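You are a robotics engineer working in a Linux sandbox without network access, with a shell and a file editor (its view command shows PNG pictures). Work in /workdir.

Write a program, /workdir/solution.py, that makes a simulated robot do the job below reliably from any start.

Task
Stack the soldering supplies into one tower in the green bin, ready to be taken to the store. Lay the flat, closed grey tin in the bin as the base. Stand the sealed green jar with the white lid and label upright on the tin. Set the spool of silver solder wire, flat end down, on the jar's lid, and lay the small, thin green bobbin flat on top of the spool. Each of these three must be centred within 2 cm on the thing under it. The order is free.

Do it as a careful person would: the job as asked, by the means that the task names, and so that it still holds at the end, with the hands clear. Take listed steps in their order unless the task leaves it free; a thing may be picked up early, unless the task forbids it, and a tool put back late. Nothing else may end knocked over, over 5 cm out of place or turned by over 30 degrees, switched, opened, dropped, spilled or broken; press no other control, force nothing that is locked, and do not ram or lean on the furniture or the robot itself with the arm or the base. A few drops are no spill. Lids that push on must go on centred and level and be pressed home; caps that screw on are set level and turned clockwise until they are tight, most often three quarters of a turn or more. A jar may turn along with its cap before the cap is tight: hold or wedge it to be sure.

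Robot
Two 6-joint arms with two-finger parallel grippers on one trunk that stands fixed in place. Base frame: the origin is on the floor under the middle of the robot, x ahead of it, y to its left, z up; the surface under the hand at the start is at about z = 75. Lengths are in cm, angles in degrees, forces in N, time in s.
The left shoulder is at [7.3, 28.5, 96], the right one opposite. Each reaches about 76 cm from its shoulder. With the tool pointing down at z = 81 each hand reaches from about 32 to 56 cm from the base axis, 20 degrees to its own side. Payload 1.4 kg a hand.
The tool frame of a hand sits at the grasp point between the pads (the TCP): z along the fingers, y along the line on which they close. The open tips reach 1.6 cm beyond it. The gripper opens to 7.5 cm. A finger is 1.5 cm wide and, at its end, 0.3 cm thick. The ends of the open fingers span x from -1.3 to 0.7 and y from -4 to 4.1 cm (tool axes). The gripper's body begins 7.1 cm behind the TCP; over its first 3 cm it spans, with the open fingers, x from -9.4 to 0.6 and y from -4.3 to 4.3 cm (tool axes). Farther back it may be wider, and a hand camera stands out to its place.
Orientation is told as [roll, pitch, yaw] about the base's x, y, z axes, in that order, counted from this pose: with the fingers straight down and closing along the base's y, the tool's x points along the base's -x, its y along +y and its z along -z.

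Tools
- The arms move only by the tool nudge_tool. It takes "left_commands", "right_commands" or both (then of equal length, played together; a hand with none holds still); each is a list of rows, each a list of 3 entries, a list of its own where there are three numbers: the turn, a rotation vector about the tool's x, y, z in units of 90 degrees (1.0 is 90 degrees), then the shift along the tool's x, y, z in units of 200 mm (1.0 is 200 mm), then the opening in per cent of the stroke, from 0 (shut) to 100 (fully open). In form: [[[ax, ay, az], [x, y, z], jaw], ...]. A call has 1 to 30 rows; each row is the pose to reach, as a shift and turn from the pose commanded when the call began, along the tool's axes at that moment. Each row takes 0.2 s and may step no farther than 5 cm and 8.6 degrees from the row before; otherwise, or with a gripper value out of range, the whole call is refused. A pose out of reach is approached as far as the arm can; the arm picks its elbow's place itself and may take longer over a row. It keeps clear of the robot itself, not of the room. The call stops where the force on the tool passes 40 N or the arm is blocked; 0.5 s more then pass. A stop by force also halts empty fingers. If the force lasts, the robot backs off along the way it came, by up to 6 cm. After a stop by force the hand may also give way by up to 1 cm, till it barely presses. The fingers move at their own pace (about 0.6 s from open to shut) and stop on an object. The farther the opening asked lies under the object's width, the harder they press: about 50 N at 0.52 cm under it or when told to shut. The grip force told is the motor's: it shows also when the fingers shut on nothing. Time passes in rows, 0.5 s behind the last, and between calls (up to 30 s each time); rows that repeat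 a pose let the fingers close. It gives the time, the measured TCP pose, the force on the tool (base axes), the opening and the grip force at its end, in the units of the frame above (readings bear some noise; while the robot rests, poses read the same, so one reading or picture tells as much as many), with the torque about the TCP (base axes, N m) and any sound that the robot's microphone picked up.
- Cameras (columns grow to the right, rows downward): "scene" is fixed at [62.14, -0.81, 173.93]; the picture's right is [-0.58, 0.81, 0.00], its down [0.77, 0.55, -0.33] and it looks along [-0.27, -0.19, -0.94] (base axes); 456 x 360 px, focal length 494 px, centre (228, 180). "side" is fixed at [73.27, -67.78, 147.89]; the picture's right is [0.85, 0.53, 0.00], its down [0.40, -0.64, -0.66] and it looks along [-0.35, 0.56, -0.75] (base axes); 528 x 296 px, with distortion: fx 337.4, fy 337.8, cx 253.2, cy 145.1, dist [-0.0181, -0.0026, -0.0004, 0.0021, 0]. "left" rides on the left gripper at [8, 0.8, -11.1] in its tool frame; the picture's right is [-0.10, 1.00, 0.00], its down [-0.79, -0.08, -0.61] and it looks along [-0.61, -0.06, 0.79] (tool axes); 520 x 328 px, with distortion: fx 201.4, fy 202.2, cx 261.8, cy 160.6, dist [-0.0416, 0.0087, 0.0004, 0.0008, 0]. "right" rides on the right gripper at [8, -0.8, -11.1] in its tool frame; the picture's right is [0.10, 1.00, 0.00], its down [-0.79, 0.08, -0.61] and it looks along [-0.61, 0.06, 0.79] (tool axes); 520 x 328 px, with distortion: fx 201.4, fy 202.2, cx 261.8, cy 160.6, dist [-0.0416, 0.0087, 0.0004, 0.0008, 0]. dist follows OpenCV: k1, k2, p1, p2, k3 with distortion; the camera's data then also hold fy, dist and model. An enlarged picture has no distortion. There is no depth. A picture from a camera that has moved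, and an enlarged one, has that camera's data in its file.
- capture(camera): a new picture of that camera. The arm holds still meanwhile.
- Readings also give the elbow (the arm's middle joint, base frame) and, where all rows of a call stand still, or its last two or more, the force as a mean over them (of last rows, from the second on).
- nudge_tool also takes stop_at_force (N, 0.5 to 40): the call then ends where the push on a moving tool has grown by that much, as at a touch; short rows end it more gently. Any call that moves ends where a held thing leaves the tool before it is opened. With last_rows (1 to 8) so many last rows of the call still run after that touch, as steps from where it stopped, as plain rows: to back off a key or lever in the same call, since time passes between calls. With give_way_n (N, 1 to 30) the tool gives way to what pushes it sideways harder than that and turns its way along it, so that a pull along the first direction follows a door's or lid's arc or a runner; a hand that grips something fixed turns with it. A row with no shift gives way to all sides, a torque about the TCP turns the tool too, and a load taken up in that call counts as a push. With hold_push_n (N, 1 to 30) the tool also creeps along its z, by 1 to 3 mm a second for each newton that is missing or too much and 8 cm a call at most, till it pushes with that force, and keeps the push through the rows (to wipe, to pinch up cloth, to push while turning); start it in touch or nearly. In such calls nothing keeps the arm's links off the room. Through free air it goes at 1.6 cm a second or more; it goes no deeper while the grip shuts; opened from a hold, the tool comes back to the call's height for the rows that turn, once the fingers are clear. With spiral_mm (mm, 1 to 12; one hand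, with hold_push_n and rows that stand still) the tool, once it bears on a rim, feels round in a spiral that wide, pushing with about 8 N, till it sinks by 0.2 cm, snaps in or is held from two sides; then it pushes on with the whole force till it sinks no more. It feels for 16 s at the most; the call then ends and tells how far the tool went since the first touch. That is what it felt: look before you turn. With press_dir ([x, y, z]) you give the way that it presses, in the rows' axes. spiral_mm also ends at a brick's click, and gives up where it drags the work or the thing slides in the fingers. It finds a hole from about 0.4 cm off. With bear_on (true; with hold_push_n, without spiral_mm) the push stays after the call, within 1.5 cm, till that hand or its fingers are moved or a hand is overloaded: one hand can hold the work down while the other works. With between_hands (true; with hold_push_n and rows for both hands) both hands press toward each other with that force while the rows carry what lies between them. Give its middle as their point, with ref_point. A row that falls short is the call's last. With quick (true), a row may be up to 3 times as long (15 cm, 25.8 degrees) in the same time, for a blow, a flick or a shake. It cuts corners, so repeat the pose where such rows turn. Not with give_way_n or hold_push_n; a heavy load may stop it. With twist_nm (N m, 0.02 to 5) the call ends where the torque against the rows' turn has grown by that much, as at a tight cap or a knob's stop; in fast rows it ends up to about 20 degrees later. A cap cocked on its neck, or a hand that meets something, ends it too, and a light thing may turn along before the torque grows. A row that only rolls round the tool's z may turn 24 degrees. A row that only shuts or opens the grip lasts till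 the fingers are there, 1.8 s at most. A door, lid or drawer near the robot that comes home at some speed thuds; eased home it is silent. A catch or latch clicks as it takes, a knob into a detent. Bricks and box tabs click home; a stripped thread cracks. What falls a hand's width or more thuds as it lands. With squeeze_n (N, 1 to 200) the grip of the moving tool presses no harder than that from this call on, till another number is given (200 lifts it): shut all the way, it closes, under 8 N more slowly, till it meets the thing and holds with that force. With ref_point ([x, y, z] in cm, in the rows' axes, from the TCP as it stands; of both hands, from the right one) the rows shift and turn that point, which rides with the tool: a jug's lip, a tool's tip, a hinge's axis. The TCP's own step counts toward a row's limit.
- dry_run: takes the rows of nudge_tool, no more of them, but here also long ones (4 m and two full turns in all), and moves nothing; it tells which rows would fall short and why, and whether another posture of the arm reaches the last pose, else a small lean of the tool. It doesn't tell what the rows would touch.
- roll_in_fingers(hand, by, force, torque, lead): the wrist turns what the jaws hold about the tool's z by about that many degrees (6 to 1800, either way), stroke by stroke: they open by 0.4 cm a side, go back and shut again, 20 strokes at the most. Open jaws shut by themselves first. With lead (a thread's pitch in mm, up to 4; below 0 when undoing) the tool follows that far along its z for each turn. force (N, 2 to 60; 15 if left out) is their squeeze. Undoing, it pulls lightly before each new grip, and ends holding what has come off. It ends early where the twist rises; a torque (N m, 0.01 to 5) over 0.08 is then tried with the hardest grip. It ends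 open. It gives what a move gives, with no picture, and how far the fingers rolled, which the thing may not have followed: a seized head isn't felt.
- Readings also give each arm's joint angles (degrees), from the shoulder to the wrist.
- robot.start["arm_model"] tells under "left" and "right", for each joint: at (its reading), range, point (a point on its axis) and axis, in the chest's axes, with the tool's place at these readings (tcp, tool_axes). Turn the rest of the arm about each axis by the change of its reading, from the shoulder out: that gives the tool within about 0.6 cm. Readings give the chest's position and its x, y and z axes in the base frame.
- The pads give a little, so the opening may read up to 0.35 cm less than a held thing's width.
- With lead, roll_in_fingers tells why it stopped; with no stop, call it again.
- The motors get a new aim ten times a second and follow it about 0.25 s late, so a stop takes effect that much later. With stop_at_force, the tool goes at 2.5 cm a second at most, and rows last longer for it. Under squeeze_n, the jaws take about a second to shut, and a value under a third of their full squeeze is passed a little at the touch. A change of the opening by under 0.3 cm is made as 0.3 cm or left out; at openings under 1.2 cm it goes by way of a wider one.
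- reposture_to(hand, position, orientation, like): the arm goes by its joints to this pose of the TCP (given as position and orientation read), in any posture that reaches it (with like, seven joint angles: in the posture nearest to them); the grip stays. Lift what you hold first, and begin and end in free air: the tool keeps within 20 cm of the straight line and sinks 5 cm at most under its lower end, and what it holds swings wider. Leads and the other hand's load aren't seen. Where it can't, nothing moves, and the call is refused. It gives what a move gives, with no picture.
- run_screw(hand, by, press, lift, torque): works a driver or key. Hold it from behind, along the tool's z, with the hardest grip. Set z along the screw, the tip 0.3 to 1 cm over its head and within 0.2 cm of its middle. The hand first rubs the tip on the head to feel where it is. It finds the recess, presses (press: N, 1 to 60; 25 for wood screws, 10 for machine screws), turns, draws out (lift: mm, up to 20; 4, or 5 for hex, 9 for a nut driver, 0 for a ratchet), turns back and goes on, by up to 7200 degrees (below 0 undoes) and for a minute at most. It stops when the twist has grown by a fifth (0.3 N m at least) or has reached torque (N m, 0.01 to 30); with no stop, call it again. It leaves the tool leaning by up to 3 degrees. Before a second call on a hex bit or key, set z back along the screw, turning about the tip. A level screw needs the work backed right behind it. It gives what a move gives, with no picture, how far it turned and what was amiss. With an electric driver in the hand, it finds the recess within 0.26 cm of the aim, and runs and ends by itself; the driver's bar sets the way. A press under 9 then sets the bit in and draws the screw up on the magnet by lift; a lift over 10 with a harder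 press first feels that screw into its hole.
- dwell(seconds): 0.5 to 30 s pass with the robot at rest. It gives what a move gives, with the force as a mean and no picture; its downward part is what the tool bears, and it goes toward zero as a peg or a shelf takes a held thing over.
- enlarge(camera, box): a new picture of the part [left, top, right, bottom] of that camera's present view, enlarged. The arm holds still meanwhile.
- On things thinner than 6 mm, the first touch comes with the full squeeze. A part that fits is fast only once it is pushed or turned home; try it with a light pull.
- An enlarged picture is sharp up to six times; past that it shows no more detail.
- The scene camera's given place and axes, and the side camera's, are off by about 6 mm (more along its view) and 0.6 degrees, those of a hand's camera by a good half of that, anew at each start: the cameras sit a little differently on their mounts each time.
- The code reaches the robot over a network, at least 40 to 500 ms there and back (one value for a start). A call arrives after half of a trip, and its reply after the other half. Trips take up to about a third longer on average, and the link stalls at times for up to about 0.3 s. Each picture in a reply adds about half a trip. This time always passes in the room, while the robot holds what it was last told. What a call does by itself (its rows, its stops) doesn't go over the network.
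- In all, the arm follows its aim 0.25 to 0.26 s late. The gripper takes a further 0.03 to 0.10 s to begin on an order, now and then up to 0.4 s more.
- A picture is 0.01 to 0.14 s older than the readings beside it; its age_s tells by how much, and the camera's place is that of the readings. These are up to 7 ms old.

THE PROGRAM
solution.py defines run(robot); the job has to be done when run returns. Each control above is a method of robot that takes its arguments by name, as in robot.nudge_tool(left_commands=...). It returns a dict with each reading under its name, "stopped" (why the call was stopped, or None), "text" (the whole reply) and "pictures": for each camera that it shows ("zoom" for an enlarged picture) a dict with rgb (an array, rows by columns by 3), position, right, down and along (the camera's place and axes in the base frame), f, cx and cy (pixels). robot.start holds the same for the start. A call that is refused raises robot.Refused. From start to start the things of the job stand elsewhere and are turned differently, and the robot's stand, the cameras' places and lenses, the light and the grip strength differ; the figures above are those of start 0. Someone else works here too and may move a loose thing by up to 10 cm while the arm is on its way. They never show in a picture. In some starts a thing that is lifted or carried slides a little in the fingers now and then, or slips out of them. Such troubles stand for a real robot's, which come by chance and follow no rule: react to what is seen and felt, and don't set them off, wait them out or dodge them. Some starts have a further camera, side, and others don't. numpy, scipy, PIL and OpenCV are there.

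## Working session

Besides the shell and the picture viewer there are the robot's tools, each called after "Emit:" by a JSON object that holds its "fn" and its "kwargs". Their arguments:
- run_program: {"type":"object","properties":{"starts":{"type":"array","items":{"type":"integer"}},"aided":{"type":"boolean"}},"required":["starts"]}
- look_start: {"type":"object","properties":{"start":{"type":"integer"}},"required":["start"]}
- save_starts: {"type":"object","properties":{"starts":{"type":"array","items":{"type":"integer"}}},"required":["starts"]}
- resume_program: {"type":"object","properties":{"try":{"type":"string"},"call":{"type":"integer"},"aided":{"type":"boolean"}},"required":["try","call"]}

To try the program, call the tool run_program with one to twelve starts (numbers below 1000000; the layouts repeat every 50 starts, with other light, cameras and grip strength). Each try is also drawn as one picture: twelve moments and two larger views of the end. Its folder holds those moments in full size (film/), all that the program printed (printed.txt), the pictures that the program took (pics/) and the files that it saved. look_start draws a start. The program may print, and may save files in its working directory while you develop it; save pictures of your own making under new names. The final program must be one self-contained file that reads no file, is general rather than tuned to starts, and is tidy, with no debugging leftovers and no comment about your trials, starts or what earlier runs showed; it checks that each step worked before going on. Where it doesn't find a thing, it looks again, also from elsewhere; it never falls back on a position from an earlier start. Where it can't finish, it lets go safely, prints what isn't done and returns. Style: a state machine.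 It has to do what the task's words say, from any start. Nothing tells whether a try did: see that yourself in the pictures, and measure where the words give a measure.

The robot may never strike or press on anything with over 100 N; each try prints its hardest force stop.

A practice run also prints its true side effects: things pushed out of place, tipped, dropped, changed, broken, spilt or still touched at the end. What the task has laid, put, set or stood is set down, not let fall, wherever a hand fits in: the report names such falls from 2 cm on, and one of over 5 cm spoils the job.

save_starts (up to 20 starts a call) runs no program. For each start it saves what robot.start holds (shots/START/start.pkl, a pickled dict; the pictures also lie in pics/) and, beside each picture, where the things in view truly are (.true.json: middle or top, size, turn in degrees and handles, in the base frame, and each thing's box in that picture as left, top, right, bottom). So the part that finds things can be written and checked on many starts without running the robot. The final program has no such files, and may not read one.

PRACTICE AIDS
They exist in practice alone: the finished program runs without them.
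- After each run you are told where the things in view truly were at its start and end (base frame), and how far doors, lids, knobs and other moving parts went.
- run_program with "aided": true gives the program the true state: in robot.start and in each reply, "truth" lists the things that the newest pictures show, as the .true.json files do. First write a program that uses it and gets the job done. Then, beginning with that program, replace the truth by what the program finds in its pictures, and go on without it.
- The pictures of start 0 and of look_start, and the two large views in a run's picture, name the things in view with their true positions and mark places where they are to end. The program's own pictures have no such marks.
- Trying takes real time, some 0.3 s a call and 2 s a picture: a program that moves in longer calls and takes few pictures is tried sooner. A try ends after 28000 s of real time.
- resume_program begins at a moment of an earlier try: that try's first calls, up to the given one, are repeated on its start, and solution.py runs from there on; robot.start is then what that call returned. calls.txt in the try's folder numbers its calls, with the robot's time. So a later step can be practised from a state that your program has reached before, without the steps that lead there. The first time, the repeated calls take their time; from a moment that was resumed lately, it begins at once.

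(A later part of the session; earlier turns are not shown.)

```bash
cd /workdir && cat src/h_job.py src/x_debug.py
```

```text
# ---------------------------------------------------------------------------
# The job, as a state machine
# ---------------------------------------------------------------------------

OFF_CENTRE = 1.3  # a thing farther off the middle of the one under it is set down again
FIXED_CAMERA_DOUBT = (0.7, 0.6)
SWEEP = [(45, 25), (62, 20), (32, 12), (50, -5), (42, 42), (60, 40)]  # places to look at, y toward a hand's own side
MOST_STEPS, MOST_TROUBLES = 220, 16


class State(enum.Enum):
    SURVEY = enum.auto()
    CHOOSE = enum.auto()
    APPROACH = enum.auto()
    GRASP = enum.auto()
    CARRY = enum.auto()
    SET_DOWN = enum.auto()
    RAKE = enum.auto()
    SLIDE = enum.auto()
    CHECK = enum.auto()
    INSPECT = enum.auto()
    RECOVER = enum.auto()
    FINISH = enum.auto()


class Job:
    """Each state is the method of its name, which returns the next state."""

    def __init__(self, robot):
        self.robot = robot
        self.hands = [Hand(robot, "left"), Hand(robot, "right")]
        self.bench = Bench(self.hands)
        self.fixed_cameras = [name for name in ("scene", "side") if name in robot.start["pictures"]]
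        self.tints = {}
        self.move = None
        self.bin_way = np.zeros(3)  # how far the robot has slid the bin
        self.troubles = 0

    def run(self):
        state = State.SURVEY
        for _ in range(MOST_STEPS):
            if state is State.FINISH or self.troubles > MOST_TROUBLES:
                break
            try:
                state = getattr(self, state.name.lower())()
            except (Trouble, self.robot.Refused) as trouble:
                print(f"{state.name}: {trouble}")
                self.troubles += 1
                state = State.RECOVER
        self.finish()

    # -- what is known --------------------------------------------------------

    @property
    def things(self):
        return self.bench.things

    def missing(self):
        return [shape for shape in [BIN, *TOWER] if shape not in self.things]

    def height(self):
        """How many things stand properly in the tower."""
        for level, shape in enumerate(TOWER):
            if shape not in self.things or not self.bench.in_bin(self.things[shape].place):
                return level
            place = self.things[shape].place
            off = np.hypot(*(place - self.things[TOWER[level - 1]].place)[:2]) if level else 0.0
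            if abs(place[2] - tower_z(level)) > 0.2 or off > OFF_CENTRE:
                return level
        return len(TOWER)

    def strayed(self, move, way, turn):
        """Whether a move's thing is no longer where the move was planned for."""
        pose = self.things[move.shape].pose
        turned = move.shape in (TIN, BIN) and abs(move.shape.turn_to(pose, move.origin)) > turn
        return turned or gap_between(pose, move.origin)[0] > way

    # -- looking --------------------------------------------------------------

    def blank_arms(self, view, hands):
        corners = unit(grid([-1, 0, 1], [-1, 0, 1], [-1, 0, 1]))
        for hand in hands:
            for centre, radius in zip(*hand.spheres()):
                if radius > 0.6 and local(view.pose, centre)[2] > radius:
                    view.blank(centre + radius * corners, 1)

    def look_from_above(self):
        seen = []
        for camera in self.fixed_cameras:
            view = View(self.robot.capture(camera=camera)["pictures"][camera])
            self.blank_arms(view, self.hands)
            self.bench.note_front_edge(view)
            seen += self.bench.observe(view, FIXED_CAMERA_DOUBT, view.eye, [BIN, TRAY, *TOWER])[0].values()
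        return seen

    def look(self, hand, seek=()):
        """Takes a picture with a hand's camera, and learns from it where the hand, its load and the things are."""
        view = hand.view(self.tints.get(hand))
        self.tints[hand] = view.tint
        held = []
        if hand.load:
            held = [view.fit(hand.load, hand.grip, (0.6, 0.15, 0.6, 1.5, 8, 1.5), slack=0.6)]
            if held[0].confirmed:
                hand.grip = held[0].pose
            held[0].pose = hand.pose @ hand.grip
        view.pose = hand.pose @ view.pose
        self.blank_arms(view, [other for other in self.hands if other is not hand])
        seen, twist = self.bench.observe(view, hand.doubt, hand.pose[:3, 3], seek, held)
        if any(body.confirmed for body in seen.values()):
            hand.correct(twist)
        return [shape for shape, body in seen.items() if body.confirmed]

    def look_over(self, hand, place):
        """Looks from high up at the bench round a place."""
        bearing = hand.bearing(place)
        reach = np.clip(np.hypot(*(place - hand.base)[:2]) - 12, 27, 46)
        self.use(hand)
        self.go(hand, self.bench.vantage(hand, spots_at(hand.base + reach * heading(bearing) - 8 * UP, bearing, 12), 4))
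        return self.look(hand, [BIN, TRAY, *TOWER])

    def look_for(self, hand, shape):
        """Makes sure of a thing from where the hand is, else from above; what is not to be seen is forgotten."""
        if shape not in self.look(hand, [shape]) and shape not in self.look_over(hand, self.things[shape].place):
            del self.things[shape]
            raise Trouble(f"the {shape.name} is not where it was expected")

    # -- moving ---------------------------------------------------------------

    def go(self, hand, spot):
        route = self.bench.route(hand, spot)
        if route is None:
            raise Trouble(f"no clear way for the {hand.name} hand")
        hand.follow(route, 2.0 if hand.load else 3.0, hold_lead=0.0)

    def park(self, hand):
        if not hand.parked:
            self.go(hand, spots_at([26, 50 * hand.side, 95], 35 * hand.side, 5))
            hand.parked = True

    def use(self, hand):
        for other in self.hands:
            if other is not hand:
                self.park(other)

    def lower(self, hand, spot, heights):
        """Comes down over a spot in stages, each of which makes up for what the last fell short."""
        for height in heights:
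            hand.follow(displaced(spot, height * UP), 0.9)

    def let_go(self, hand, shape):
        hand.set_jaws(opening_for(shape))
        hand.load = None
        hand.shift((lift_over(shape, BENCH_Z) + 1.5) * UP)

    # -- states ---------------------------------------------------------------

    def survey(self):
        """Finds the bin and the things, and each hand's errors against them."""
        for hand in sorted(self.hands, key=lambda hand: -hand.side * hand.pose[1, 3]):
            self.park(hand)
        self.look_from_above()
        for hand in self.hands:
            if hand.checked_at is None:
                places = [body.place for shape, body in self.things.items() if shape is not TRAY]
                self.look_over(hand, np.mean(places or [[50, 0, BENCH_Z]], axis=0))
        for hand, (x, y) in itertools.product(self.hands[::-1], SWEEP):
            if self.missing() or hand.checked_at is None or hand.mount is None:
                self.look_over(hand, np.array([x, y * hand.side, BENCH_Z]))
        return State.CHOOSE

    def choose(self):
        """Plans the next move."""
        level = self.height()
        if BIN in self.missing():
            return State.FINISH
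        self.move = None
        if level < len(TOWER) and TOWER[level] in self.things:
            home = self.things[BIN].place - self.bin_way
            self.move = self.bench.prepare_site(level, home) or self.bench.next_move(level)
        if not self.move and np.linalg.norm(self.bin_way) > BIN_PLAY:
            self.move = cheapest(self.bench.slide(short * unit(self.bin_way) - self.bin_way) for short in (0, 1, 2.2))
        if not self.move:
            return State.INSPECT
        print(f"{self.move.hand.name} hand, {self.move.shape.name}: {self.move.purpose.value}")
        return State.APPROACH

    def approach(self):
        """Brings the hand over the thing and checks that it is still there."""
        move, hand = self.move, self.move.hand
        self.use(hand)
        hand.jaw = opening_for(move.shape)
        self.go(hand, self.bench.vantage(hand, move.take, lift_over(move.shape, move.origin[2, 3]) + 3))
        self.look_for(hand, move.shape)
        if self.strayed(move, 0.8, 6):
            return State.CHOOSE
        return {Purpose.RAKE: State.RAKE, Purpose.SLIDE: State.SLIDE}.get(move.purpose, State.GRASP)

    def reach(self, lift):
        """Comes down to the move's first spot with one more look on the way; False if the thing has moved."""
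        move, hand = self.move, self.move.hand

        def spot():
            pose = self.things[move.shape].pose
            if move.shape not in (TIN, BIN):
                pose = upright(pose[:3, 3], yaw_of(move.origin))
            return spot_of(pose @ inverse(move.origin) @ tool_pose(move.take))

        self.go(hand, displaced(spot(), (lift + 1.0) * UP))
        self.lower(hand, spot(), [lift - 0.3])
        if move.shape not in self.look(hand, [move.shape]):
            raise Trouble(f"the {move.shape.name} is not under the hand")
        if self.strayed(move, 1.4, 10):
            return False
        if move.purpose is Purpose.RAKE:
            hand.set_jaws(0.0)
        self.lower(hand, spot(), [lift - 0.7, 0.6, 0.0])
        return True

    def grasp(self):
        """Takes the thing and lifts it."""
        hand, shape = self.move.hand, self.move.shape
        lift = lift_over(shape, self.move.origin[2, 3])
        if not self.reach(lift):
            return State.CHOOSE
        hand.set_jaws(0.0)
        if abs(hand.opening - shape.width + 0.1) > 0.5:
            raise Trouble(f"the jaws shut to {hand.opening:.1f} cm, which is not the {shape.name}'s width")
        pose = self.things.pop(shape).pose
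        yaw = yaw_of(pose) + (wrap(spot_of(hand.pose)[3] - yaw_of(pose), 180) if shape is TIN else 0)
        hand.load, hand.grip = shape, inverse(hand.pose) @ upright(pose[:3, 3], yaw)
        hand.grip[1, 3] = 0.0
        hand.shift((max(lift if self.bench.in_bin(pose[:3, 3]) else 0, 2.5) + 1.5 + shape.sag) * UP)
        return State.CARRY

    def leaving_spot(self):
        """Where to leave the load, by the latest news of the tower."""
        move = self.move
        if move.purpose is Purpose.STACK:
            targets = self.bench.targets(TOWER.index(move.shape))[0]
            move.target = min(targets, key=lambda pose: np.dot(gap_between(pose, move.target), [1, 0.1]), default=move.target)
        spot = self.bench.leaving_spot(move)
        if spot is None:
            raise Trouble(f"no room to set the {move.shape.name} down")
        return spot

    def carry(self):
        """Brings the load over its target."""
        move, hand = self.move, self.move.hand
        self.go(hand, self.bench.vantage(hand, self.leaving_spot(), 4.5 + move.shape.tip))
        self.look(hand)
        return State.SET_DOWN

    def set_down(self):
        """Lowers the load till it is borne, and lets go."""
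        move, hand, shape = self.move, self.move.hand, self.move.shape
        lift = lift_over(TIN, move.target[2, 3])
        self.go(hand, displaced(self.leaving_spot(), (lift + 0.5) * UP))
        self.lower(hand, self.leaving_spot(), [lift - 1.0])
        self.look(hand)
        spot = self.leaving_spot()
        self.lower(hand, spot, [lift - 1.4, 1.5, 0.6] if lift > 3 else [0.8])
        aim = shifted(hand.aim, spot[:3] - hand.pose[:3, 3])
        for depth in (0.55, 0.9, 1.3, 1.8):
            hand.play([twisted(hand.aim, part * twist_between(hand.aim, shifted(aim, -depth * UP))) for part in (0.3, 0.6, 0.8, 1)])
            above = hand.pose[2, 3] - spot[2]
            if above + depth > 0.4:
                break
        if abs(above) > 0.9:
            raise Trouble(f"the {shape.name} came to rest {above:+.1f} cm from the height expected")
        pose = hand.pose @ hand.grip
        self.things[shape] = Body(shape, upright([*pose[:2, 3], move.target[2, 3]], yaw_of(pose)), 0.4)
        self.let_go(hand, shape)
        return State.CHECK

    def rake(self):
        """Pushes the tin with the shut fingers."""
        move, hand = self.move, self.move.hand
        if not self.reach(lift_over(TIN, BENCH_Z)):
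            return State.CHOOSE
        way = (move.leave - move.take)[:3]
        hand.shift(way + 0.6 * unit(way), 0.6)
        self.things[TIN] = Body(TIN, move.target, 1.5)
        hand.shift(4 * UP)
        return State.CHECK

    def slide(self):
        """Slides the bin, with whatever is in it, by its wall."""
        move, hand = self.move, self.move.hand
        if not self.reach(lift_over(BIN, BENCH_Z)):
            return State.CHOOSE
        hand.set_jaws(0.0)
        if not 0.15 < hand.opening < BIN.width + 0.5:
            raise Trouble("the jaws did not shut on the bin's wall")
        start, way = spot_of(hand.pose), (move.leave - move.take)[:3]
        try:
            for shift in (1.5 * unit(way), 0.7 * way, way):
                hand.follow(displaced(start, shift), 0.4)
        finally:
            done = (hand.pose[:3, 3] - start[:3]) * [1, 1, 0]
            self.bin_way += done
            self.bench.things = self.bench.after(BIN, shifted(self.things[BIN].pose, done)).things
            self.things[BIN].doubt = 0.8
        self.let_go(hand, BIN)
        return State.CHECK

    def check(self):
        """Backs off and sees where the thing has come to lie."""
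        move, hand = self.move, self.move.hand
        hand.jaw = STROKE
        spot = spots_at(move.leave[:3], move.leave[3], min(move.leave[4], 30), 0.7 * move.leave[5])
        self.go(hand, self.bench.vantage(hand, spot, lift_over(move.shape, move.target[2, 3]) + 4))
        self.look_for(hand, move.shape)
        return State.CHOOSE

    def inspect(self):
        """With both hands clear, looks whether all is still as it was left."""
        height = self.height()
        for hand in self.hands:
            self.park(hand)
        self.look_from_above()
        return State.FINISH if self.height() == height else State.CHOOSE

    def recover(self):
        """Gets the hands clear after a mishap, and goes on with a load that is still held."""
        for hand in self.hands:
            hand.take_readings(self.robot.dwell(seconds=1.0))
            if hand.load and abs(hand.opening - hand.load.width) < 1.3:
                hand.shift(3 * UP)
                return State.CARRY
            if not hand.parked:
                hand.load = None
                hand.set_jaws(min(hand.opening + 2, STROKE))
                if hand.pose[2, 3] < BENCH_Z + 15:
                    hand.shift(4 * UP)
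                hand.jaw = STROKE
        return State.SURVEY

    def finish(self):
        height = self.height()
        for shape in TOWER[height:]:
            print(f"Not done: the {shape.name} is not in its place in the tower.")
        if height == len(TOWER):
            print("The tower stands in the bin.")


def run(robot):
    Job(robot).run()


import pickle, time, traceback
np.set_printoptions(precision=2, suppress=True, linewidth=200)
_NAMES={TIN:'desiccant tin',JAR:'cold paste jar',SPOOL:'solder spool',BOBBIN:'solder wick bobbin',BIN:'green pass bin'}
class _Rob:
    def __init__(s,r): s.r=r;s.start=r.start;s.Refused=r.Refused;s.n=0;s.log=[('start',{},r.start)];s.last=r.start;s.t=0
    def __getattr__(s,k):
        def f(**kw):
            s.n+=1;out=getattr(s.r,k)(**kw);s.log.append((k,kw,out));s.last=out;s.t=out.get('t',s.t)
            if k=='nudge_tool' and (out['stopped'] or any(w in out['text'] for w in ('short','reach','command'))): print('   TEXT',out['text'].split('right_elbow')[-1][25:500].replace('\n',' / '))
            return out
        return f
def _wrap(cls,name,post):
    f=getattr(cls,name)
    def g(self,*a,**k):
        out=f(self,*a,**k);post(self,out,*a,**k);return out
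    setattr(cls,name,g)
_OBS=[]
def _obs(self,out,view,doubt,pivot,seek=(),extra=()):
    seen,tw=out;T={t['name']:t for t in _R.last.get('truth') or []};o=[]
    for s,b in seen.items():
        if b.shown>0.05:
            t=T.get(_NAMES.get(s));e=''
            if t and s in self.things: e=' e%+.1f,%+.1f'%tuple(self.things[s].place[:2]-t.get('centre',t.get('top'))[:2])
            o.append('%s%s m%.2f s%.1f%s'%(s.name[:3],'' if b.confirmed else '?',b.match,b.shown,e))
    for b in extra:
        t=T.get(_NAMES.get(b.shape));p=nudged(tw,pivot)@b.pose
        o.append('HELD m%.2f tilt%.0f'%(b.match,tilt_of(p))+(' e%+.1f,%+.1f,%+.1f'%tuple(Body(b.shape,p).middle-t['centre']-[0,0,.15*(b.shape is JAR)])+' tt%s'%t.get('tilt') if t else ''))
    print('  #%d look'%_R.n,tw[:3].round(1),np.degrees(tw[3:]).round(1),' | '.join(o))
    _OBS.append((_R.n,view.pose.copy(),np.packbits(view.clear>.5),[(b.shape.name,b.pose,b.confirmed) for b in [*seen.values(),*extra]]))
_wrap(Bench,'observe',_obs)
def _fol(self,out,spots,pace,**k):
    g=np.atleast_2d(spots);e=twist_between(tool_pose(g[-1]),self.pose);l=twist_between(self.read,self.aim)
    print('  #%d %s to(%d)'%(_R.n,self.name[0],len(g)),g[-1].round(1),'err',e[:3].round(1),'%.1f'%np.degrees(np.linalg.norm(e[3:])),'lead',l[:3].round(1),np.degrees(l[3:]).round(1))
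_wrap(Hand,'follow',_fol)
_wrap(Hand,'set_jaws',lambda s,o,w:print('  #%d jaws %.1f -> %.2f F%s z%.2f'%(_R.n,w,s.opening,_R.last[s.name+'_finger_force'],s.pose[2,3])))
def _st(name):
    def p(self,out):
        x=''
        if name=='survey': x=' front %.1f '%self.bench.furniture.front+' '.join('%s%s'%(s.name[:3],b.place.round(1)) for s,b in self.things.items())+' mounts '+str([None if h.mount is None else h.mount[:3,3].round(2).tolist() for h in self.hands])
        if name=='choose' and self.move: x=' cost %.1f take %s leave %s'%(self.move.cost,self.move.take.round(0),self.move.leave.round(0))
        if name in('check','inspect'): x=' '.join(' %s%s'%(s.name[:3],b.place.round(1)) for s,b in self.things.items() if s in TOWER and (b.place[2]>75.1 or s is getattr(self.move,'shape',0)))
        if x or out in (State.CHOOSE,): print('[%s -> %s] t=%.0f cpu=%.0f%s'%(name,out.name,_R.t,time.process_time(),x))
    _wrap(Job,name,p)
for _s in State:
    if _s is not State.FINISH: _st(_s.name.lower())
def run(robot):
    global _R
    _R=_Rob(robot)
    try: Job(_R).run()
    finally:
        pickle.dump((_R.log,_OBS),open('log.pkl','wb'))
```

```bash
cd /workdir && cat replay.py show.py t_lag.py t_plan.py t_obs.py dev.py; ls runs; cat runs/010_start0/printed.txt | cut -c1-200 | head -130
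```

```text
"""replay.py RUN [upto]: feeds logged replies to the current code"""
import sys,os; os.environ["OPENBLAS_NUM_THREADS"]="1"
import glob,pickle
from util import tile
exec(''.join(open(f).read() for f in sorted(glob.glob('/workdir/src/[a-w]_*.py'))+['/workdir/src/x_debug.py']))
class End(BaseException): pass
class Fake:
    replay=True
    class Refused(Exception): pass
    def __init__(s,run,upto=9999):
        s.log,s.obs=pickle.load(open(glob.glob('/workdir/runs/%03d_*'%int(run))[0]+'/log.pkl','rb'));s.start=s.log[0][2];s.i=0;s.upto=upto
    def __getattr__(s,k):
        def f(**kw):
            s.i+=1
            if s.i>=len(s.log) or s.i>s.upto or s.log[s.i][0]!=k: raise End(s.i,k)
            return s.log[s.i][2]
        return f
def replay(run,upto=9999,quiet=False):
    global _R
    import io,contextlib
    _R=_Rob(Fake(run,upto));j=Job(_R)
    with contextlib.redirect_stdout(io.StringIO() if quiet else sys.stdout):
        try: j.run()
        except End as e: print('END',e)
    return j
if __name__=='__main__': replay(*map(int,sys.argv[1:]))
"""show.py RUN call...: draws what was fitted; CROP=x0,y0,x1,y1 K=zoom"""
from dev import *
import sys
log,obs=pickle.load(open(glob.glob('/workdir/runs/%03d_*'%int(sys.argv[1]))[0]+'/log.pkl','rb'))
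S={s.name:s for s in globals().values() if isinstance(s,Shape) and hasattr(s,'name')}
ims=[];K=float(os.environ.get('K',1.5 if len(sys.argv)<7 else 1.1))
for n in map(int,sys.argv[2:]):
    pic=list(log[n][2]['pictures'].values())[0];v=View(pic);B=[]
    for o in obs:
        if o[0]==n:
            v.pose=o[1];v.clear=np.unpackbits(o[2])[:v.clear.size].reshape(v.clear.shape).astype(np.float32);B=[Body(S[a],p) for a,p,c in o[3]]
    im=draw(v,pic['rgb'],B,K)
    if 'CROP' in os.environ: x0,y0,x1,y1=(np.array(eval(os.environ['CROP']))*K).astype(int);im=im[y0:y1,x0:x1].copy()
    cv2.putText(im,str(n),(5,22),0,0.7,(255,0,255),2);ims.append(im)
cv2.imwrite('pics/a.png',tile(ims,int(os.environ.get('N',1 if len(ims)==1 else 2 if len(ims)<5 else 3))))
from dev import *
import sys
log,obs=pickle.load(open(glob.glob('/workdir/runs/%03d_*'%int(sys.argv[1]))[0]+'/log.pkl','rb'))
class R: start=log[0][2]
for n in ('left','right'):
  h=Hand(R,n);prev=None
  for i,(k,kw,out) in enumerate(log[:102]):
    if k=='nudge_tool' and n+'_commands' in kw:
        A=[]
        for r in kw[n+'_commands']:
            D=np.eye(4);D[:3,:3]=Rotation.from_rotvec(np.array(r[0])*90,degrees=True).as_matrix();D[:3,3]=np.array(r[1])*20;A.append(h.aim@D)
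        A=[h.aim]+A;h.aim=A[-1];h.take_readings(out);J=Posture(h.base,h.read[None]).jacobian()
        dq=np.degrees(np.linalg.solve(J,twist_between(A[max(0,len(A)-4)],A[-1])));lq=np.degrees(np.linalg.solve(J,twist_between(h.read,h.aim)))
        W={5.4:.7,6.1:5.4,5.8:2.7,4.3:.1}.get(round(h.opening,1),0);g=np.degrees(J[2]*W/100/[80,80,80,10,10,10])
        print(n[0],i,W,''.join('+' if d>.4 else '-' if d<-.4 else '.' for d in dq),(lq-g).round(2))
from dev import *
import sys
E=pickle.load(open('edge.pkl','rb'))
class FH:
    parked=False
    def __init__(s,n): s.name=n;s.side=1 if n=='left' else -1;s.base=np.array([6,30.*s.side,96]);s.load=None;s.opening=7.5
    def bearing(s,p): d=p-s.base;return np.degrees(np.arctan2(d[...,1],d[...,0]))
def layout(s):
    P=tposes(truth(s));th={k:Body(k,p) for k,p in P.items()};th[TRAY]=Body(TRAY,upright(th[BIN].place+[-5,35,0],-83))
    return Layout([FH('left'),FH('right')],Furniture(round(E[s][0]/5)*5),th)
def sim(L):
    home=L.things[BIN].place.copy();level=0;out=[]
    for _ in range(14):
        th=L.things
        if level==4:
            d=home-th[BIN].place
            if np.linalg.norm(d)>BIN_PLAY: m=L.slide(d*(1-2.5/np.linalg.norm(d)));out.append('back %s l%d c%.0f'%(m.hand.name[0],m.take[4],m.cost) if m else 'NOBACK')
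            break
        m=L.prepare_site(level,home) or L.next_move(level)
        if not m: out.append('FAIL');break
        d=m.target[:3,3]-th[m.shape].place
        out.append('%s%s %s l%d%s c%.0f'%('' if m.purpose is Purpose.STACK else m.purpose.name+'(%d,%d) '%(d[0],d[1]),m.shape.name[:3],m.hand.name[0],m.take[4],' b%d'%m.take[5] if m.take[5] else '',m.cost))
        L=L.after(m.shape,m.target);level+=m.purpose is Purpose.STACK
    return out
def one(s):
    t=time.time();out=sim(layout(s));return '%d %.0fs '%(s,time.time()-t)+'|'.join(out)
if __name__=='__main__':
  import multiprocessing as mp
  for o in mp.Pool(2).imap(one,list(map(int,sys.argv[1:])) or range(50)): print(o,flush=True)
from dev import *
class R: pass
bad=0;errs=[];t0=time.time()
for s in range(50):
    r=R();r.start=load(s);r.capture=lambda camera:r.start
    j=Job(r);j.look_from_above();P=tposes(truth(s));P[TRAY]=upright(P[BIN][:3,3]+[-5,35,0])
    e={k.name:round(float(np.linalg.norm(j.things[k].place-P[k][:3,3])),1) if k in j.things else None for k in P}
    w={k:v for k,v in e.items() if v is None or v>2.5};errs+=[v for v in e.values() if v]
    if w: print(s,j.bench.furniture.front,w)
print(np.percentile(errs,[50,90]),time.time()-t0)
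import os; os.environ["OPENBLAS_NUM_THREADS"]="1"
import time
from util import *
np.set_printoptions(precision=2,suppress=True,linewidth=170)
exec(''.join(open(f).read() for f in sorted(glob.glob('/workdir/src/[a-w]_*.py'))))
NAMES={TIN:'desiccant tin',JAR:'cold paste jar',SPOOL:'solder spool',BOBBIN:'solder wick bobbin',BIN:'green pass bin'}
def tposes(T):
    if isinstance(T,list): T={t['name']:t for t in T}
    out={}
    for s,n in NAMES.items():
        if s is BIN:
            t=T.get(n) or T.get(n+' 901')
            if t: out[s]=upright([*t.get('centre',t.get('top'))[:2],75],t['yaw']+90)
        elif n in T: out[s]=upright([*T[n]['centre'][:2],T[n]['foot_top_z'][0]],T[n]['yaw'])
    return out
def draw(view,rgb,bodies,k=2,text=''):
    im=cv2.resize(rgb[:,:,::-1],None,fx=k,fy=k,interpolation=cv2.INTER_CUBIC)
    m=cv2.resize(view.clear,None,fx=k,fy=k)<0.5; im[m]=im[m]*0.7+np.array([70,0,0])
    for b in bodies:
        e=view.visible_edges(b,bodies)
        if len(e):
            for p in view.project(e[:,:3]): cv2.circle(im,tuple((((p+.5)*k-.5)*16).astype(int)),16,(0,0,255),-1,cv2.LINE_AA,4)
    cv2.putText(im,text,(5,22),0,0.7,(255,0,255),2)
    return im
004_start0
005_start4
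006_start37
007_start37
008_start37
009_start0
010_start0
  #1 r to(2) [ 26. -50.  95. -35.   5.   0.] err [-0.2  0.1 -0.1] 0.5 lead [ 0.2 -0.1  0.1] [-0.  -0.4 -0.3]
  #2 l to(1) [26. 50. 95. 35.  5.  0.] err [-0.4 -0.3  0. ] 0.5 lead [ 0.4  0.3 -0. ] [-0.1 -0.4 -0.2]
  #3 look [-0.  -0.  -0.6] [ 0.2 -0.1 -0. ] bin m0.90 s1.0 | tin m0.91 s1.0 e+1.4,-1.0 | jar m0.86 s1.0 e+1.0,-1.1 | spo m0.79 s1.0 e+0.6,-1.0 | bob m0.96 s1.0 e+1.3,-1.0
  #4 look [ 0.4 -0.5  0.1] [ 0.4 -0.3  0. ] bin m0.65 s1.0 | tin m0.88 s1.0 e+1.0,-0.3 | jar m0.65 s1.0 e+1.0,-0.4 | bob m0.95 s1.0 e+1.0,-0.3 | spo m0.80 s1.0 e+0.9,-0.3 | tra m1.00 s1.0
  #5 l to(1) [ 35.1  -4.3  92.  -49.8  12.    0. ] err [0.1 0.2 0.4] 0.9 lead [-0.1 -0.2 -0.4] [ 0.2  0.3 -0.8]
  #6 look [-0.2  0.6 -0. ] [2.5 2.  0.5] bin m0.92 s0.6 e+0.1,-2.5 | tin? m0.39 s1.0 e+1.0,-0.3 | jar m0.77 s0.7 e-0.2,-1.9 | bob? m0.77 s0.2 e+1.0,-0.3 | tra? m0.52 s0.2
  #7 l to(1) [26. 50. 95. 35.  5.  0.] err [-0.1 -0.   0.3] 0.3 lead [ 0.1  0.  -0.3] [-0.2  0.1  0.2]
  #8 r to(1) [ 33.9 -21.8  92.   16.4  12.    0. ] err [-0.2 -0.2 -0.2] 0.4 lead [0.2 0.2 0.2] [-0.  -0.3  0.3]
  #9 look [-0.   0.1  0.1] [-1.2  1.1 -1.9] bin m0.82 s0.9 e+0.1,-0.9 | tin m0.92 s0.8 e+1.0,-0.7 | jar m0.68 s1.0 e+0.4,-0.0 | bob m0.76 s0.2 e+0.7,-0.2 | spo m0.92 s1.0 e+0.7,-0.7 | tra m0.91 s0.6
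[survey -> CHOOSE] t=22 cpu=2 front 25.5 bin[ 55.1 -14.4  75. ] tin[ 55.1 -37.8  75. ] jar[ 37.4 -15.5  75. ] bob[ 49.8 -27.6  75. ] spo[34.5  7.7 75. ] tra[51.  19.1 75. ] mounts [[8.01, 1.04, -10.13
right hand, tin: set it on the tower
[choose -> APPROACH] t=22 cpu=2 cost 2.9 take [ 55. -38.  77.  66.  20.   0.] leave [ 53. -15.  77.  64.  20.   0.]
  #10 r to(1) [ 51.  -37.5  85.   65.7  20.    0. ] err [0.1 0.1 0.4] 0.7 lead [-0.1 -0.1 -0.4] [0.5 0.3 0.2]
  #11 look [ 0.6 -0.6  0.1] [1.3 0.3 0.6] bin m0.95 s0.3 e+0.5,-0.4 | tin m0.85 s1.0 e+0.6,-0.4 | jar m0.76 s1.0 e+0.4,+0.0 | bob m0.97 s0.9 e+0.5,-0.3 | spo? m0.71 s0.2 e+0.7,-0.7
  #12 r to(1) [ 54.5 -37.9  80.1  65.4  20.    0. ] err [ 0.  -0.1  0.4] 0.2 lead [-0.   0.1 -0.4] [-0.2  0.1  0. ]
  #13 r to(1) [ 54.5 -37.9  78.8  65.4  20.    0. ] err [ 0.3 -0.1  0.4] 0.6 lead [-0.3  0.2 -0.8] [-0.1  0.7  0. ]
  #14 look [ 0.  -0.1 -0.1] [0.3 0.1 0. ] bin? m1.00 s0.1 e+0.5,-0.4 | tin m0.92 s1.0 e+0.5,-0.3 | jar m0.83 s1.0 e+0.4,+0.2 | bob m0.88 s0.2 e+0.6,-0.3 | spo m0.62 s0.3 e+0.6,-0.8
  #15 r to(1) [ 54.5 -37.8  78.4  65.4  20.    0. ] err [ 0.1  0.1 -0.1] 0.4 lead [-0.4  0.1 -0.7] [-0.4  1.  -0.2]
  #16 r to(1) [ 54.5 -37.8  77.3  65.4  20.    0. ] err [-0.   0.  -0.1] 0.3 lead [-0.4  0.  -0.7] [-0.3  0.8  0.1]
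  #17 r to(1) [ 54.5 -37.8  76.7  65.4  20.    0. ] err [-0.   0.1  0.1] 0.3 lead [-0.3 -0.  -0.8] [-0.2  0.6  0.3]
  #18 jaws 0.0 -> 5.41 F38.1 z76.88
  #19 r to(1) [ 54.4 -37.8  81.1  65.2  19.9   0.1] err [-0.8  0.1 -1.9] 2.1 lead [ 0.4 -0.1  1.1] [-0.5 -1.3  0.1]
  #20 r to(2) [ 52.7 -14.7  85.   64.3  19.9   0. ] err [-0.2 -0.1  0.4] 0.5 lead [ 0.2  0.1 -0.2] [-0.5  0.2  0. ]
  #21 look [-0.1  0.1 -0.1] [-0.3 -0.5  0.1] bin m0.92 s0.6 e+0.5,-0.1 | jar m0.80 s0.4 e+0.4,-0.2 | spo m0.91 s1.0 e+0.6,-0.2 | tra m0.95 s0.6 | HELD m0.91 tilt3 e+0.4,-0.1,+0.1 tt3
  #22 r to(1) [ 53.7 -14.   85.1  64.3  18.7   0. ] err [-0.1 -0.2  0.3] 0.3 lead [ 0.1  0.2 -0.1] [-0.3  0.1  0.1]
  #23 r to(1) [ 53.7 -14.   83.6  64.3  18.7   0. ] err [0.2 0.1 0.4] 0.4 lead [-0.1  0.1 -0.5] [-0.5  0.3 -0. ]
  #24 look [-0. -0.  0.] [ 0.  0. -0.] bin m0.85 s0.6 e+0.5,-0.1 | jar m0.78 s0.3 e+0.5,-0.2 | spo m0.94 s1.0 e+0.6,-0.2 | tra m0.90 s0.5 | HELD m0.93 tilt2 e+0.5,-0.0,+0.1 tt2
  #25 r to(1) [ 53.7 -13.9  83.2  64.3  18.6   0. ] err [ 0.1 -0.   0.1] 0.2 lead [-0.2  0.1 -0.6] [-0.5  0.6 -0. ]
  #26 r to(1) [ 53.7 -13.9  79.   64.3  18.6   0. ] err [0.  0.2 0. ] 0.4 lead [-0.2 -0.1 -0.6] [-0.3  0.4 -0.2]
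  #27 r to(1) [ 53.7 -13.9  78.1  64.3  18.6   0. ] err [-0.2 -0.1 -0.3] 0.4 lead [-0.  -0.  -0.4] [-0.1  0.1 -0.1]
  #29 jaws 7.5 -> 7.49 F0.1 z77.49
  #30 r to(1) [ 53.7 -13.9  81.4  64.3  18.6  -0.1] err [-0.4 -0.3 -1.9] 1.5 lead [0.3 0.1 1.1] [ 0.2 -1.  -0.1]
  #31 r to(1) [ 52.2 -15.2  88.2  64.3  20.    0. ] err [-0.4 -0.3 -1.4] 1.8 lead [0.4 0.3 1.4] [ 1.  -1.5  0.1]
  #32 look [-0.1  0.1 -0.1] [-0.1  0.1  0. ] bin m0.88 s0.7 e+0.5,-0.2 | jar m0.86 s0.5 e+0.5,-0.2 | spo m0.91 s1.0 e+0.7,-0.2 | tra m0.92 s0.4 | tin m0.90 s1.0 e+0.5,-0.1
[check -> CHOOSE] t=55 cpu=3 tin[ 54.  -13.6  75.4]
right hand, jar: set it on the tower
[choose -> APPROACH] t=55 cpu=3 cost 0.0 take [ 37. -16.  78.  24.  20.   0.] leave [ 54. -14.  80.  19.  20.   0.]
  #33 r to(1) [ 36.3 -16.3  87.   24.4  20.    0. ] err [-0.   0.  -0.3] 0.6 lead [ 0.  -0.   0.3] [ 0.1 -0.5 -0.3]
  #34 look [0.  0.2 0. ] [-1.   0.4 -0.5] bin m0.85 s0.4 e+0.5,-0.2 | jar m0.69 s1.0 e+0.5,-0.1 | bob m0.97 s1.0 e+0.6,-0.3 | spo m0.93 s1.0 e+0.6,-0.5 | tra m0.81 s0.5 | tin m0.94 s0.6 e+0.5,-0.2
  #35 r to(1) [ 37.2 -15.7  85.   24.4  20.    0. ] err [0.2 0.1 0.3] 0.4 lead [-0.2 -0.1 -0.4] [0.  0.4 0.2]
  #36 r to(1) [ 37.2 -15.7  83.7  24.4  20.    0. ] err [ 0.1 -0.   0. ] 0.5 lead [-0.2 -0.1 -0.4] [-0.   0.9  0.3]
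  #37 look [0. 0. 0.] [-0. -0.  0.] bin m0.83 s0.3 e+0.6,-0.2 | jar m0.76 s1.0 e+0.5,-0.0 | bob m0.95 s1.0 e+0.5,-0.4 | spo m0.93 s1.0 e+0.7,-0.5 | tra m0.70 s0.6 | tin m0.91 s0.3 e+0.5,-0.3
  #38 r to(1) [ 37.3 -15.7  83.3  24.4  20.    0. ] err [ 0.  -0.2  0. ] 0.2 lead [-0.3  0.1 -0.4] [-0.1  0.8  0.1]
  #39 r to(1) [ 37.3 -15.7  79.   24.4  20.    0. ] err [0.1 0.  0. ] 0.4 lead [-0.4  0.  -0.4] [-0.1  0.6 -0.3]
  #40 r to(1) [ 37.3 -15.7  78.4  24.4  20.    0. ] err [0.  0.1 0. ] 0.2 lead [-0.4 -0.  -0.5] [-0.2  0.5 -0.3]
  #41 jaws 0.0 -> 6.11 F38.7 z78.40
  #42 r to(1) [ 37.2 -15.5  83.4  24.2  19.8   0.3] err [-1.6 -0.8 -2. ] 4.2 lead [1.3 0.7 1.6] [ 1.5 -3.5 -0.1]
  #43 r to(2) [ 52.7 -14.2  86.4  18.8  19.8   0. ] err [-1.1 -0.3 -0.6] 3.2 lead [1.1 0.2 1.6] [ 1.3 -2.9  0.2]
  #44 look [ 0.  -0.1 -0.1] [-0.4  0.2  0.2] bin m1.00 s0.5 e+0.5,-0.2 | bob? m0.00 s0.1 e+0.5,-0.4 | tra m0.95 s0.6 | tin m0.92 s0.5 e+0.5,-0.2 | HELD m0.64 tilt8 e+1.5,+0.3,-1.0 tt3
  #45 r to(1) [ 52.8 -14.1  87.2  18.8  24.6   0. ] err [-1.4 -0.4 -1.6] 5.2 lead [1.3 0.4 2.7] [ 2.1 -4.8  0. ]
  #46 r to(1) [ 52.8 -14.1  85.7  18.8  24.6   0. ] err [-0.2 -0.2 -0.4] 0.8 lead [1.5 0.5 3.1] [ 2.2 -5.5  0.3]
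  #47 look [-0.1 -0.  -0.1] [ 0.  -0.1  0.3] bin m1.00 s0.5 e+0.5,-0.2 | tra m0.92 s0.6 | tin m0.98 s0.7 e+0.5,-0.1 | HELD m0.81 tilt3 e+1.8,+0.5,-1.1 tt4
  #48 r to(1) [ 52.6 -14.2  85.5  18.8  26.7   0. ] err [-0.  -0.1 -0. ] 0.4 lead [1.5 0.6 3.2] [ 2.1 -5.9  0.2]
  #49 r to(1) [ 52.6 -14.2  82.7  18.8  26.7   0. ] err [-0.   0.1  1.3] 1.5 lead [1.5 0.6 1.8] [ 1.6 -4.5  0.1]
  #50 r to(1) [ 52.6 -14.2  81.8  18.8  26.7   0. ] err [-0.2 -0.   0.1] 0.3 lead [1.8 0.6 1.7] [ 1.5 -4.2 -0.1]
  #54 jaws 7.5 -> 7.49 F0.1 z80.56
  #55 r to(1) [ 53.6 -13.9  87.7  18.9  29.3   0. ] err [ 0.7  0.2 -0.1] 1.1 lead [0.1 0.1 1. ] [ 0.3 -0.9 -0.1]
  #56 r to(1) [ 52.8 -14.   89.9  18.8  20.    0. ] err [ 0.1 -0.   0.1] 0.5 lead [-0.1  0.  -0.1] [-0.3  0.5 -0. ]
  #57 look [0.1 0.  0.2] [ 0.  -0.5  0. ] bin m0.98 s0.7 e+0.5,-0.2 | tra m0.96 s0.7 | tin m0.70 s0.5 e+0.6,-0.2 | jar m0.88 s0.9 e+0.6,-0.1
[check -> CHOOSE] t=90 cpu=4 tin[ 54.  -13.6  75.4]  jar[ 53.9 -14.1  76.8]
right hand, spool: set it on the tower
[choose -> APPROACH] t=90 cpu=4 cost 0.0 take [34.  8. 78. 53. 20.  0.] leave [ 54. -14.  86.  18.  20.   0.]
  #58 r to(1) [33.7  6.8 85.  53.1 20.   0. ] err [ 0.1 -0.3  0.2] 0.2 lead [-0.1  0.3 -0.2] [-0.2  0.   0. ]
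  #59 look [ 0.4 -0.7 -0.4] [-1.1  1.6 -1.1] bin? m0.43 s0.1 e+0.5,-0.2 | spo m0.89 s1.0 e+0.7,-0.6 | tra m0.82 s0.8
  #60 r to(1) [34.3  7.6 82.7 53.1 20.   0. ] err [ 0.  -0.2  0.4] 0.3 lead [-0.   0.2 -0.4] [-0.2 -0.1  0.2]
  #61 r to(1) [34.3  7.6 81.4 53.1 20.   0. ] err [0.3 0.3 0.3] 0.7 lead [-0.3 -0.1 -0.7] [-0.8  0.1  0.2]
  #62 look [ 0.  -0.1 -0. ] [ 0.2 -0.1 -0.2] spo m0.87 s1.0 e+0.7,-0.5 | tra m0.71 s0.8
  #63 r to(1) [34.4  7.6 81.  53.1 20.   0. ] err [0.1 0.1 0. ] 0.3 lead [-0.3 -0.2 -0.8] [-1.1  0.2  0.2]
  #64 r to(1) [34.4  7.6 78.5 53.1 20.   0. ] err [-0.1  0.  -0.2] 0.4 lead [-0.2 -0.2 -0.6] [-0.7  0.   0.1]
  #65 r to(1) [34.4  7.6 77.9 53.1 20.   0. ] err [ 0.   0.1 -0. ] 0.1 lead [-0.2 -0.4 -0.6] [-0.7  0.1  0.1]
  #66 jaws 0.0 -> 5.81 F40.5 z77.83
  #67 r to(1) [34.3  7.7 82.3 53.1 19.9 -0.2] err [-0.7 -1.2 -2.3] 3.5 lead [0.5 0.8 1.9] [ 2.3 -1.9  0.1]
  #68 r to(2) [ 52.7 -14.5  91.6  18.3  19.9   0. ] err [-0.4  0.  -0.2] 1.4 lead [ 0.4 -0.   0.7] [ 0.7 -1.1 -0.1]
  #69 look [-0.1  0.7  0.4] [-0.3 -1.   1.3] bin m0.99 s0.5 e+0.5,-0.2 | tra m0.91 s0.7 | tin m0.76 s0.4 e+0.5,-0.2 | jar m0.86 s0.7 e+0.6,-0.1 | HELD m0.93 tilt2 e+0.6,+0.1,+0.1 tt1
  #70 r to(1) [ 53.6 -14.2  88.8  18.3  20.7   0. ] err [-0.5 -0.1  0.2] 1.3 lead [0.5 0.1 0.3] [ 0.9 -0.9 -0.3]
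  #71 r to(1) [ 53.6 -14.2  87.3  18.3  20.7   0. ] err [ 0.  -0.1  0.1] 0.4 lead [0.5 0.2 0.2] [ 0.9 -1.2 -0. ]
  #72 look [-0.  -0.1  0. ] [ 0.1 -0.3  0. ] bin m1.00 s0.5 e+0.5,-0.2 | tra m0.95 s0.6 | tin m0.77 s0.4 e+0.5,-0.1 | jar m0.71 s0.7 e+0.6,-0.1 | HELD m0.96 tilt0 e+0.6,+0.0,+0.0 tt1
  #73 r to(1) [ 53.6 -14.2  86.8  18.3  20.9   0. ] err [ 0.1 -0.1 -0.1] 0.2 lead [0.5 0.3 0.4] [ 0.9 -1.3  0.2]
  #75 jaws 7.5 -> 7.49 F0.1 z85.97
  #76 r to(1) [ 54.1 -14.   91.3  18.2  22.2   0.1] err [-0.1 -0.1 -1.1] 0.9 lead [0.1 0.2 0.9] [ 0.7 -0.8  0.1]
  #77 r to(1) [ 52.7 -14.5  93.8  18.3  20.    0. ] err [-0.   0.  -0.9] 0.9 lead [ 0. -0.  1.] [ 0.3 -0.8  0.1]
  #78 look [ 0. -0. -0.] [-0.  -0.3 -0.1] bin m0.96 s0.7 e+0.5,-0.1 | tra m0.96 s0.7 | tin m0.83 s0.4 e+0.6,-0.1 | jar m0.78 s0.4 e+0.5,-0.1 | spo m0.95 s1.0 e+0.7,+0.1
[check -> CHOOSE] t=121 cpu=5 tin[ 54.  -13.5  75.4]  jar[ 53.8 -14.1  76.8]  spo[ 54.1 -14.1  83.1]
right hand, bobbin: set it on the tower
[choose -> APPROACH] t=121 cpu=5 cost 1.7 take [ 50. -27.  77. -72.  20.   0.] leave [ 54. -14.  89.  18.  20.   0.]
  #79 r to(2) [ 48.5 -27.5  85.  -72.1  20.    0. ] err [0.2 0.2 0.5] 0.7 lead [-0.2 -0.2 -0.5] [-0.4  0.5 -0.4]
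  #80 look [0.2 0.3 0.1] [ 0.7 -1.6  0.2] bin m0.96 s0.3 e+0.5,-0.2 | bob m0.95 s1.0 e+0.6,-0.3 | spo? m0.00 s0.1 e+0.6,+0.0
  #81 r to(1) [ 49.5 -27.4  79.6 -72.1  20.    0. ] err [-0.3  0.1  0.3] 0.5 lead [ 0.3 -0.1 -0.3] [-0.3 -0.2 -0.3]
  #82 r to(1) [ 49.5 -27.4  78.3 -72.1  20.    0. ] err [0.2 0.2 0.1] 0.4 lead [ 0.1 -0.3 -0.4] [-0.6 -0.2 -0.6]
  #83 look [ 0.1 -0.1  0. ] [ 0.   0.1 -0.1] bin m0.98 s0.3 e+0.5,-0.1 | bob m0.98 s0.6 e+0.5,-0.3 | tin? m0.00 s0.1 e+0.5,-0.1 | jar? m0.00 s0.1 e+0.4,-0.1
  #84 r to(1) [ 49.5 -27.3  77.9 -72.1  20.    0. ] err [ 0.4 -0.1 -0. ] 0.9 lead [-0.3 -0.2 -0.4] [-0.2  0.5 -0.3]
  #85 r to(1) [ 49.5 -27.3  77.3 -72.1  20.    0. ] err [ 0.  -0.2  0.1] 0.5 lead [-0.3 -0.1 -0.5] [0.1 0.8 0. ]
  #86 r to(1) [ 49.5 -27.3  76.7 -72.1  20.    0. ] err [-0.1 -0.1  0.2] 0.1 lead [-0.2  0.  -0.7] [0.2 0.7 0.2]
  #87 jaws 0.0 -> 4.29 F39.2 z76.94
  #88 r to(1) [ 49.5 -27.4  81.1 -72.3  20.1   0.1] err [-0.6 -0.1 -1.5] 1.6 lead [0.3 0.1 0.8] [ 0.3 -0.7  0.3]
  #89 r to(2) [ 52.7 -14.6  93.5  18.2  20.1   0. ] err [ 0.1 -0.2  0.6] 0.8 lead [-0.1  0.2 -0.4] [-0.1  0.6  0.5]
  #90 look [-0.2 -0.3 -0.1] [-1.1  1.  -0.5] bin m0.95 s0.6 e+0.4,-0.1 | tra m0.98 s0.7 | tin m0.82 s0.3 e+0.6,-0.1 | jar m0.82 s0.4 e+0.4,-0.2 | spo m0.99 s0.8 e+0.6,+0.1 | HELD m1.00 tilt1 e+0.5,+0.
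  #91 r to(1) [ 54.  -14.2  91.8  18.2  20.6   0. ] err [-0.  -0.2  0.7] 0.6 lead [ 0.   0.2 -0.5] [0.3 0.1 0.5]
  #92 r to(1) [ 54.  -14.2  90.3  18.2  20.6   0. ] err [0.2 0.  0.2] 0.4 lead [-0.2  0.2 -0.6] [0.3 0.5 0.5]
  #93 look [-0.  -0.1  0. ] [0.1 0.  0.1] bin m0.95 s0.5 e+0.5,-0.1 | tra m0.98 s0.6 | tin m0.89 s0.2 e+0.5,-0.1 | jar m0.55 s0.5 e+0.4,-0.1 | spo m0.96 s0.7 e+0.5,+0.1 | HELD m1.00 tilt0 e+0.4,+0.2,+
  #94 r to(1) [ 53.9 -14.1  89.7  18.2  21.    0. ] err [ 0.  -0.1 -0.1] 0.3 lead [-0.2  0.3 -0.5] [0.4 0.4 0.3]
  #96 jaws 6.5 -> 6.50 F0.1 z89.17
  #97 r to(1) [ 54.1 -14.1  92.6  18.4  21.2  -0.1] err [-0.3 -0.  -1.8] 1.1 lead [0.  0.3 0.5] [ 0.5 -0.3  0.2]
  #98 r to(1) [ 52.7 -14.6  94.7  18.2  20.    0. ] err [-0.  -0.1 -1. ] 1.0 lead [0.  0.1 1. ] [ 0.3 -0.9 -0.1]
  #99 look [-0.1  0.2 -0.1] [-0.1  0.   0.1] bin m0.94 s0.7 e+0.5,-0.2 | tra m0.96 s0.7 | tin m0.83 s0.3 e+0.6,-0.1 | jar m0.60 s0.5 e+0.3,-0.2 | spo m0.87 s0.7 e+0.6,+0.0 | bob m0.92 s1.0 e+0.6,+0.1
[check -> CHOOSE] t=152 cpu=6 tin[ 54.  -13.5  75.4]  jar[ 53.7 -14.2  76.8]  spo[ 54.  -14.2  83.1]  bob[ 54.3 -14.1  87.1]
  #100 r to(1) [ 26. -50.  95. -35.   5.   0.] err [-0.1  0.1 -0.1] 0.4 lead [ 0.1 -0.1  0.1] [ 0.4 -0.   0.1]
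  #101 look [-0.4 -0.1 -0.6] [ 0.3 -0.  -0.2] bin m0.90 s1.0 | tra m1.00 s0.5 | tin m0.74 s0.5 e+0.5,-0.4 | jar m0.79 s0.3 e+0.2,-0.2 | spo m0.63 s0.8 e+0.8,+0.6 | bob m0.66 s0.9 e+1.1,+1.6
  #102 look [0.5 0.2 0.1] [0.3 0.  0.2] bin m0.62 s0.9 | tra m0.82 s1.0 | tin m0.69 s0.4 e+0.5,+0.3 | jar? m0.46 s0.7 e+0.3,+0.7 | spo m0.73 s0.8 e+0.5,+0.5 | bob m0.97 s0.8 e+0.5,+0.5
[inspect -> FINISH] t=157 cpu=7 tin[ 53.9 -13.1  75.4]  jar[ 53.7 -13.3  76.8]  spo[ 53.9 -13.7  83.1]  bob[ 54.2 -13.7  87.1]
DRY {'stopped': None, 'text': 'every row is in reach', 'every row is in reach': '', 'pictures': {}} aim [ 25.93 -50.99  94.9 ] read [ 25.86 -50.84  94.8 ]
  #104 r to(1) [ 25.9 -49.9 102.9 -35.1   5.2  -0.4] err [ 0.1 -0.   0.1] 0.1 lead [-0.  -0.1  0. ] [ 0.5 -0.1  0.1]
  #105 r to(1) [ 50. -37.  88.   0.  10.   0.] err [-0.2 -0.   0.3] 0.6 lead [ 0.2  0.  -0.3] [0.3 0.1 0.5]
   TEXT  / right hand out of reach, approached as far as the arm can: row 4 (row 4: the arm can't take that pose from this posture; short by 1.4 cm and 0.0 degrees) / right joints allow a turn about t
Traceback (most recent call last):
  File "solution.py", line 1836, in run
    try: Job(_R).run()
         ~~~~~~~~~~~^^
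  File "solution.py", line 1488, in run
    self.finish()
    ~~~~~~~~~~~^^
  File "solution.py", line 1850, in fin
    h.follow(spots_at([66,-37,92],0,10),3,hold_lead=0)
    ~~~~~~~~^^^^^^^^^^^^^^^^^^^^^^^^^^^^^^^^^^^^^^^^^^
  File "solution.py", line 1802, in g
    out=f(self,*a,**k);post(self,out,*a,**k);return out
```

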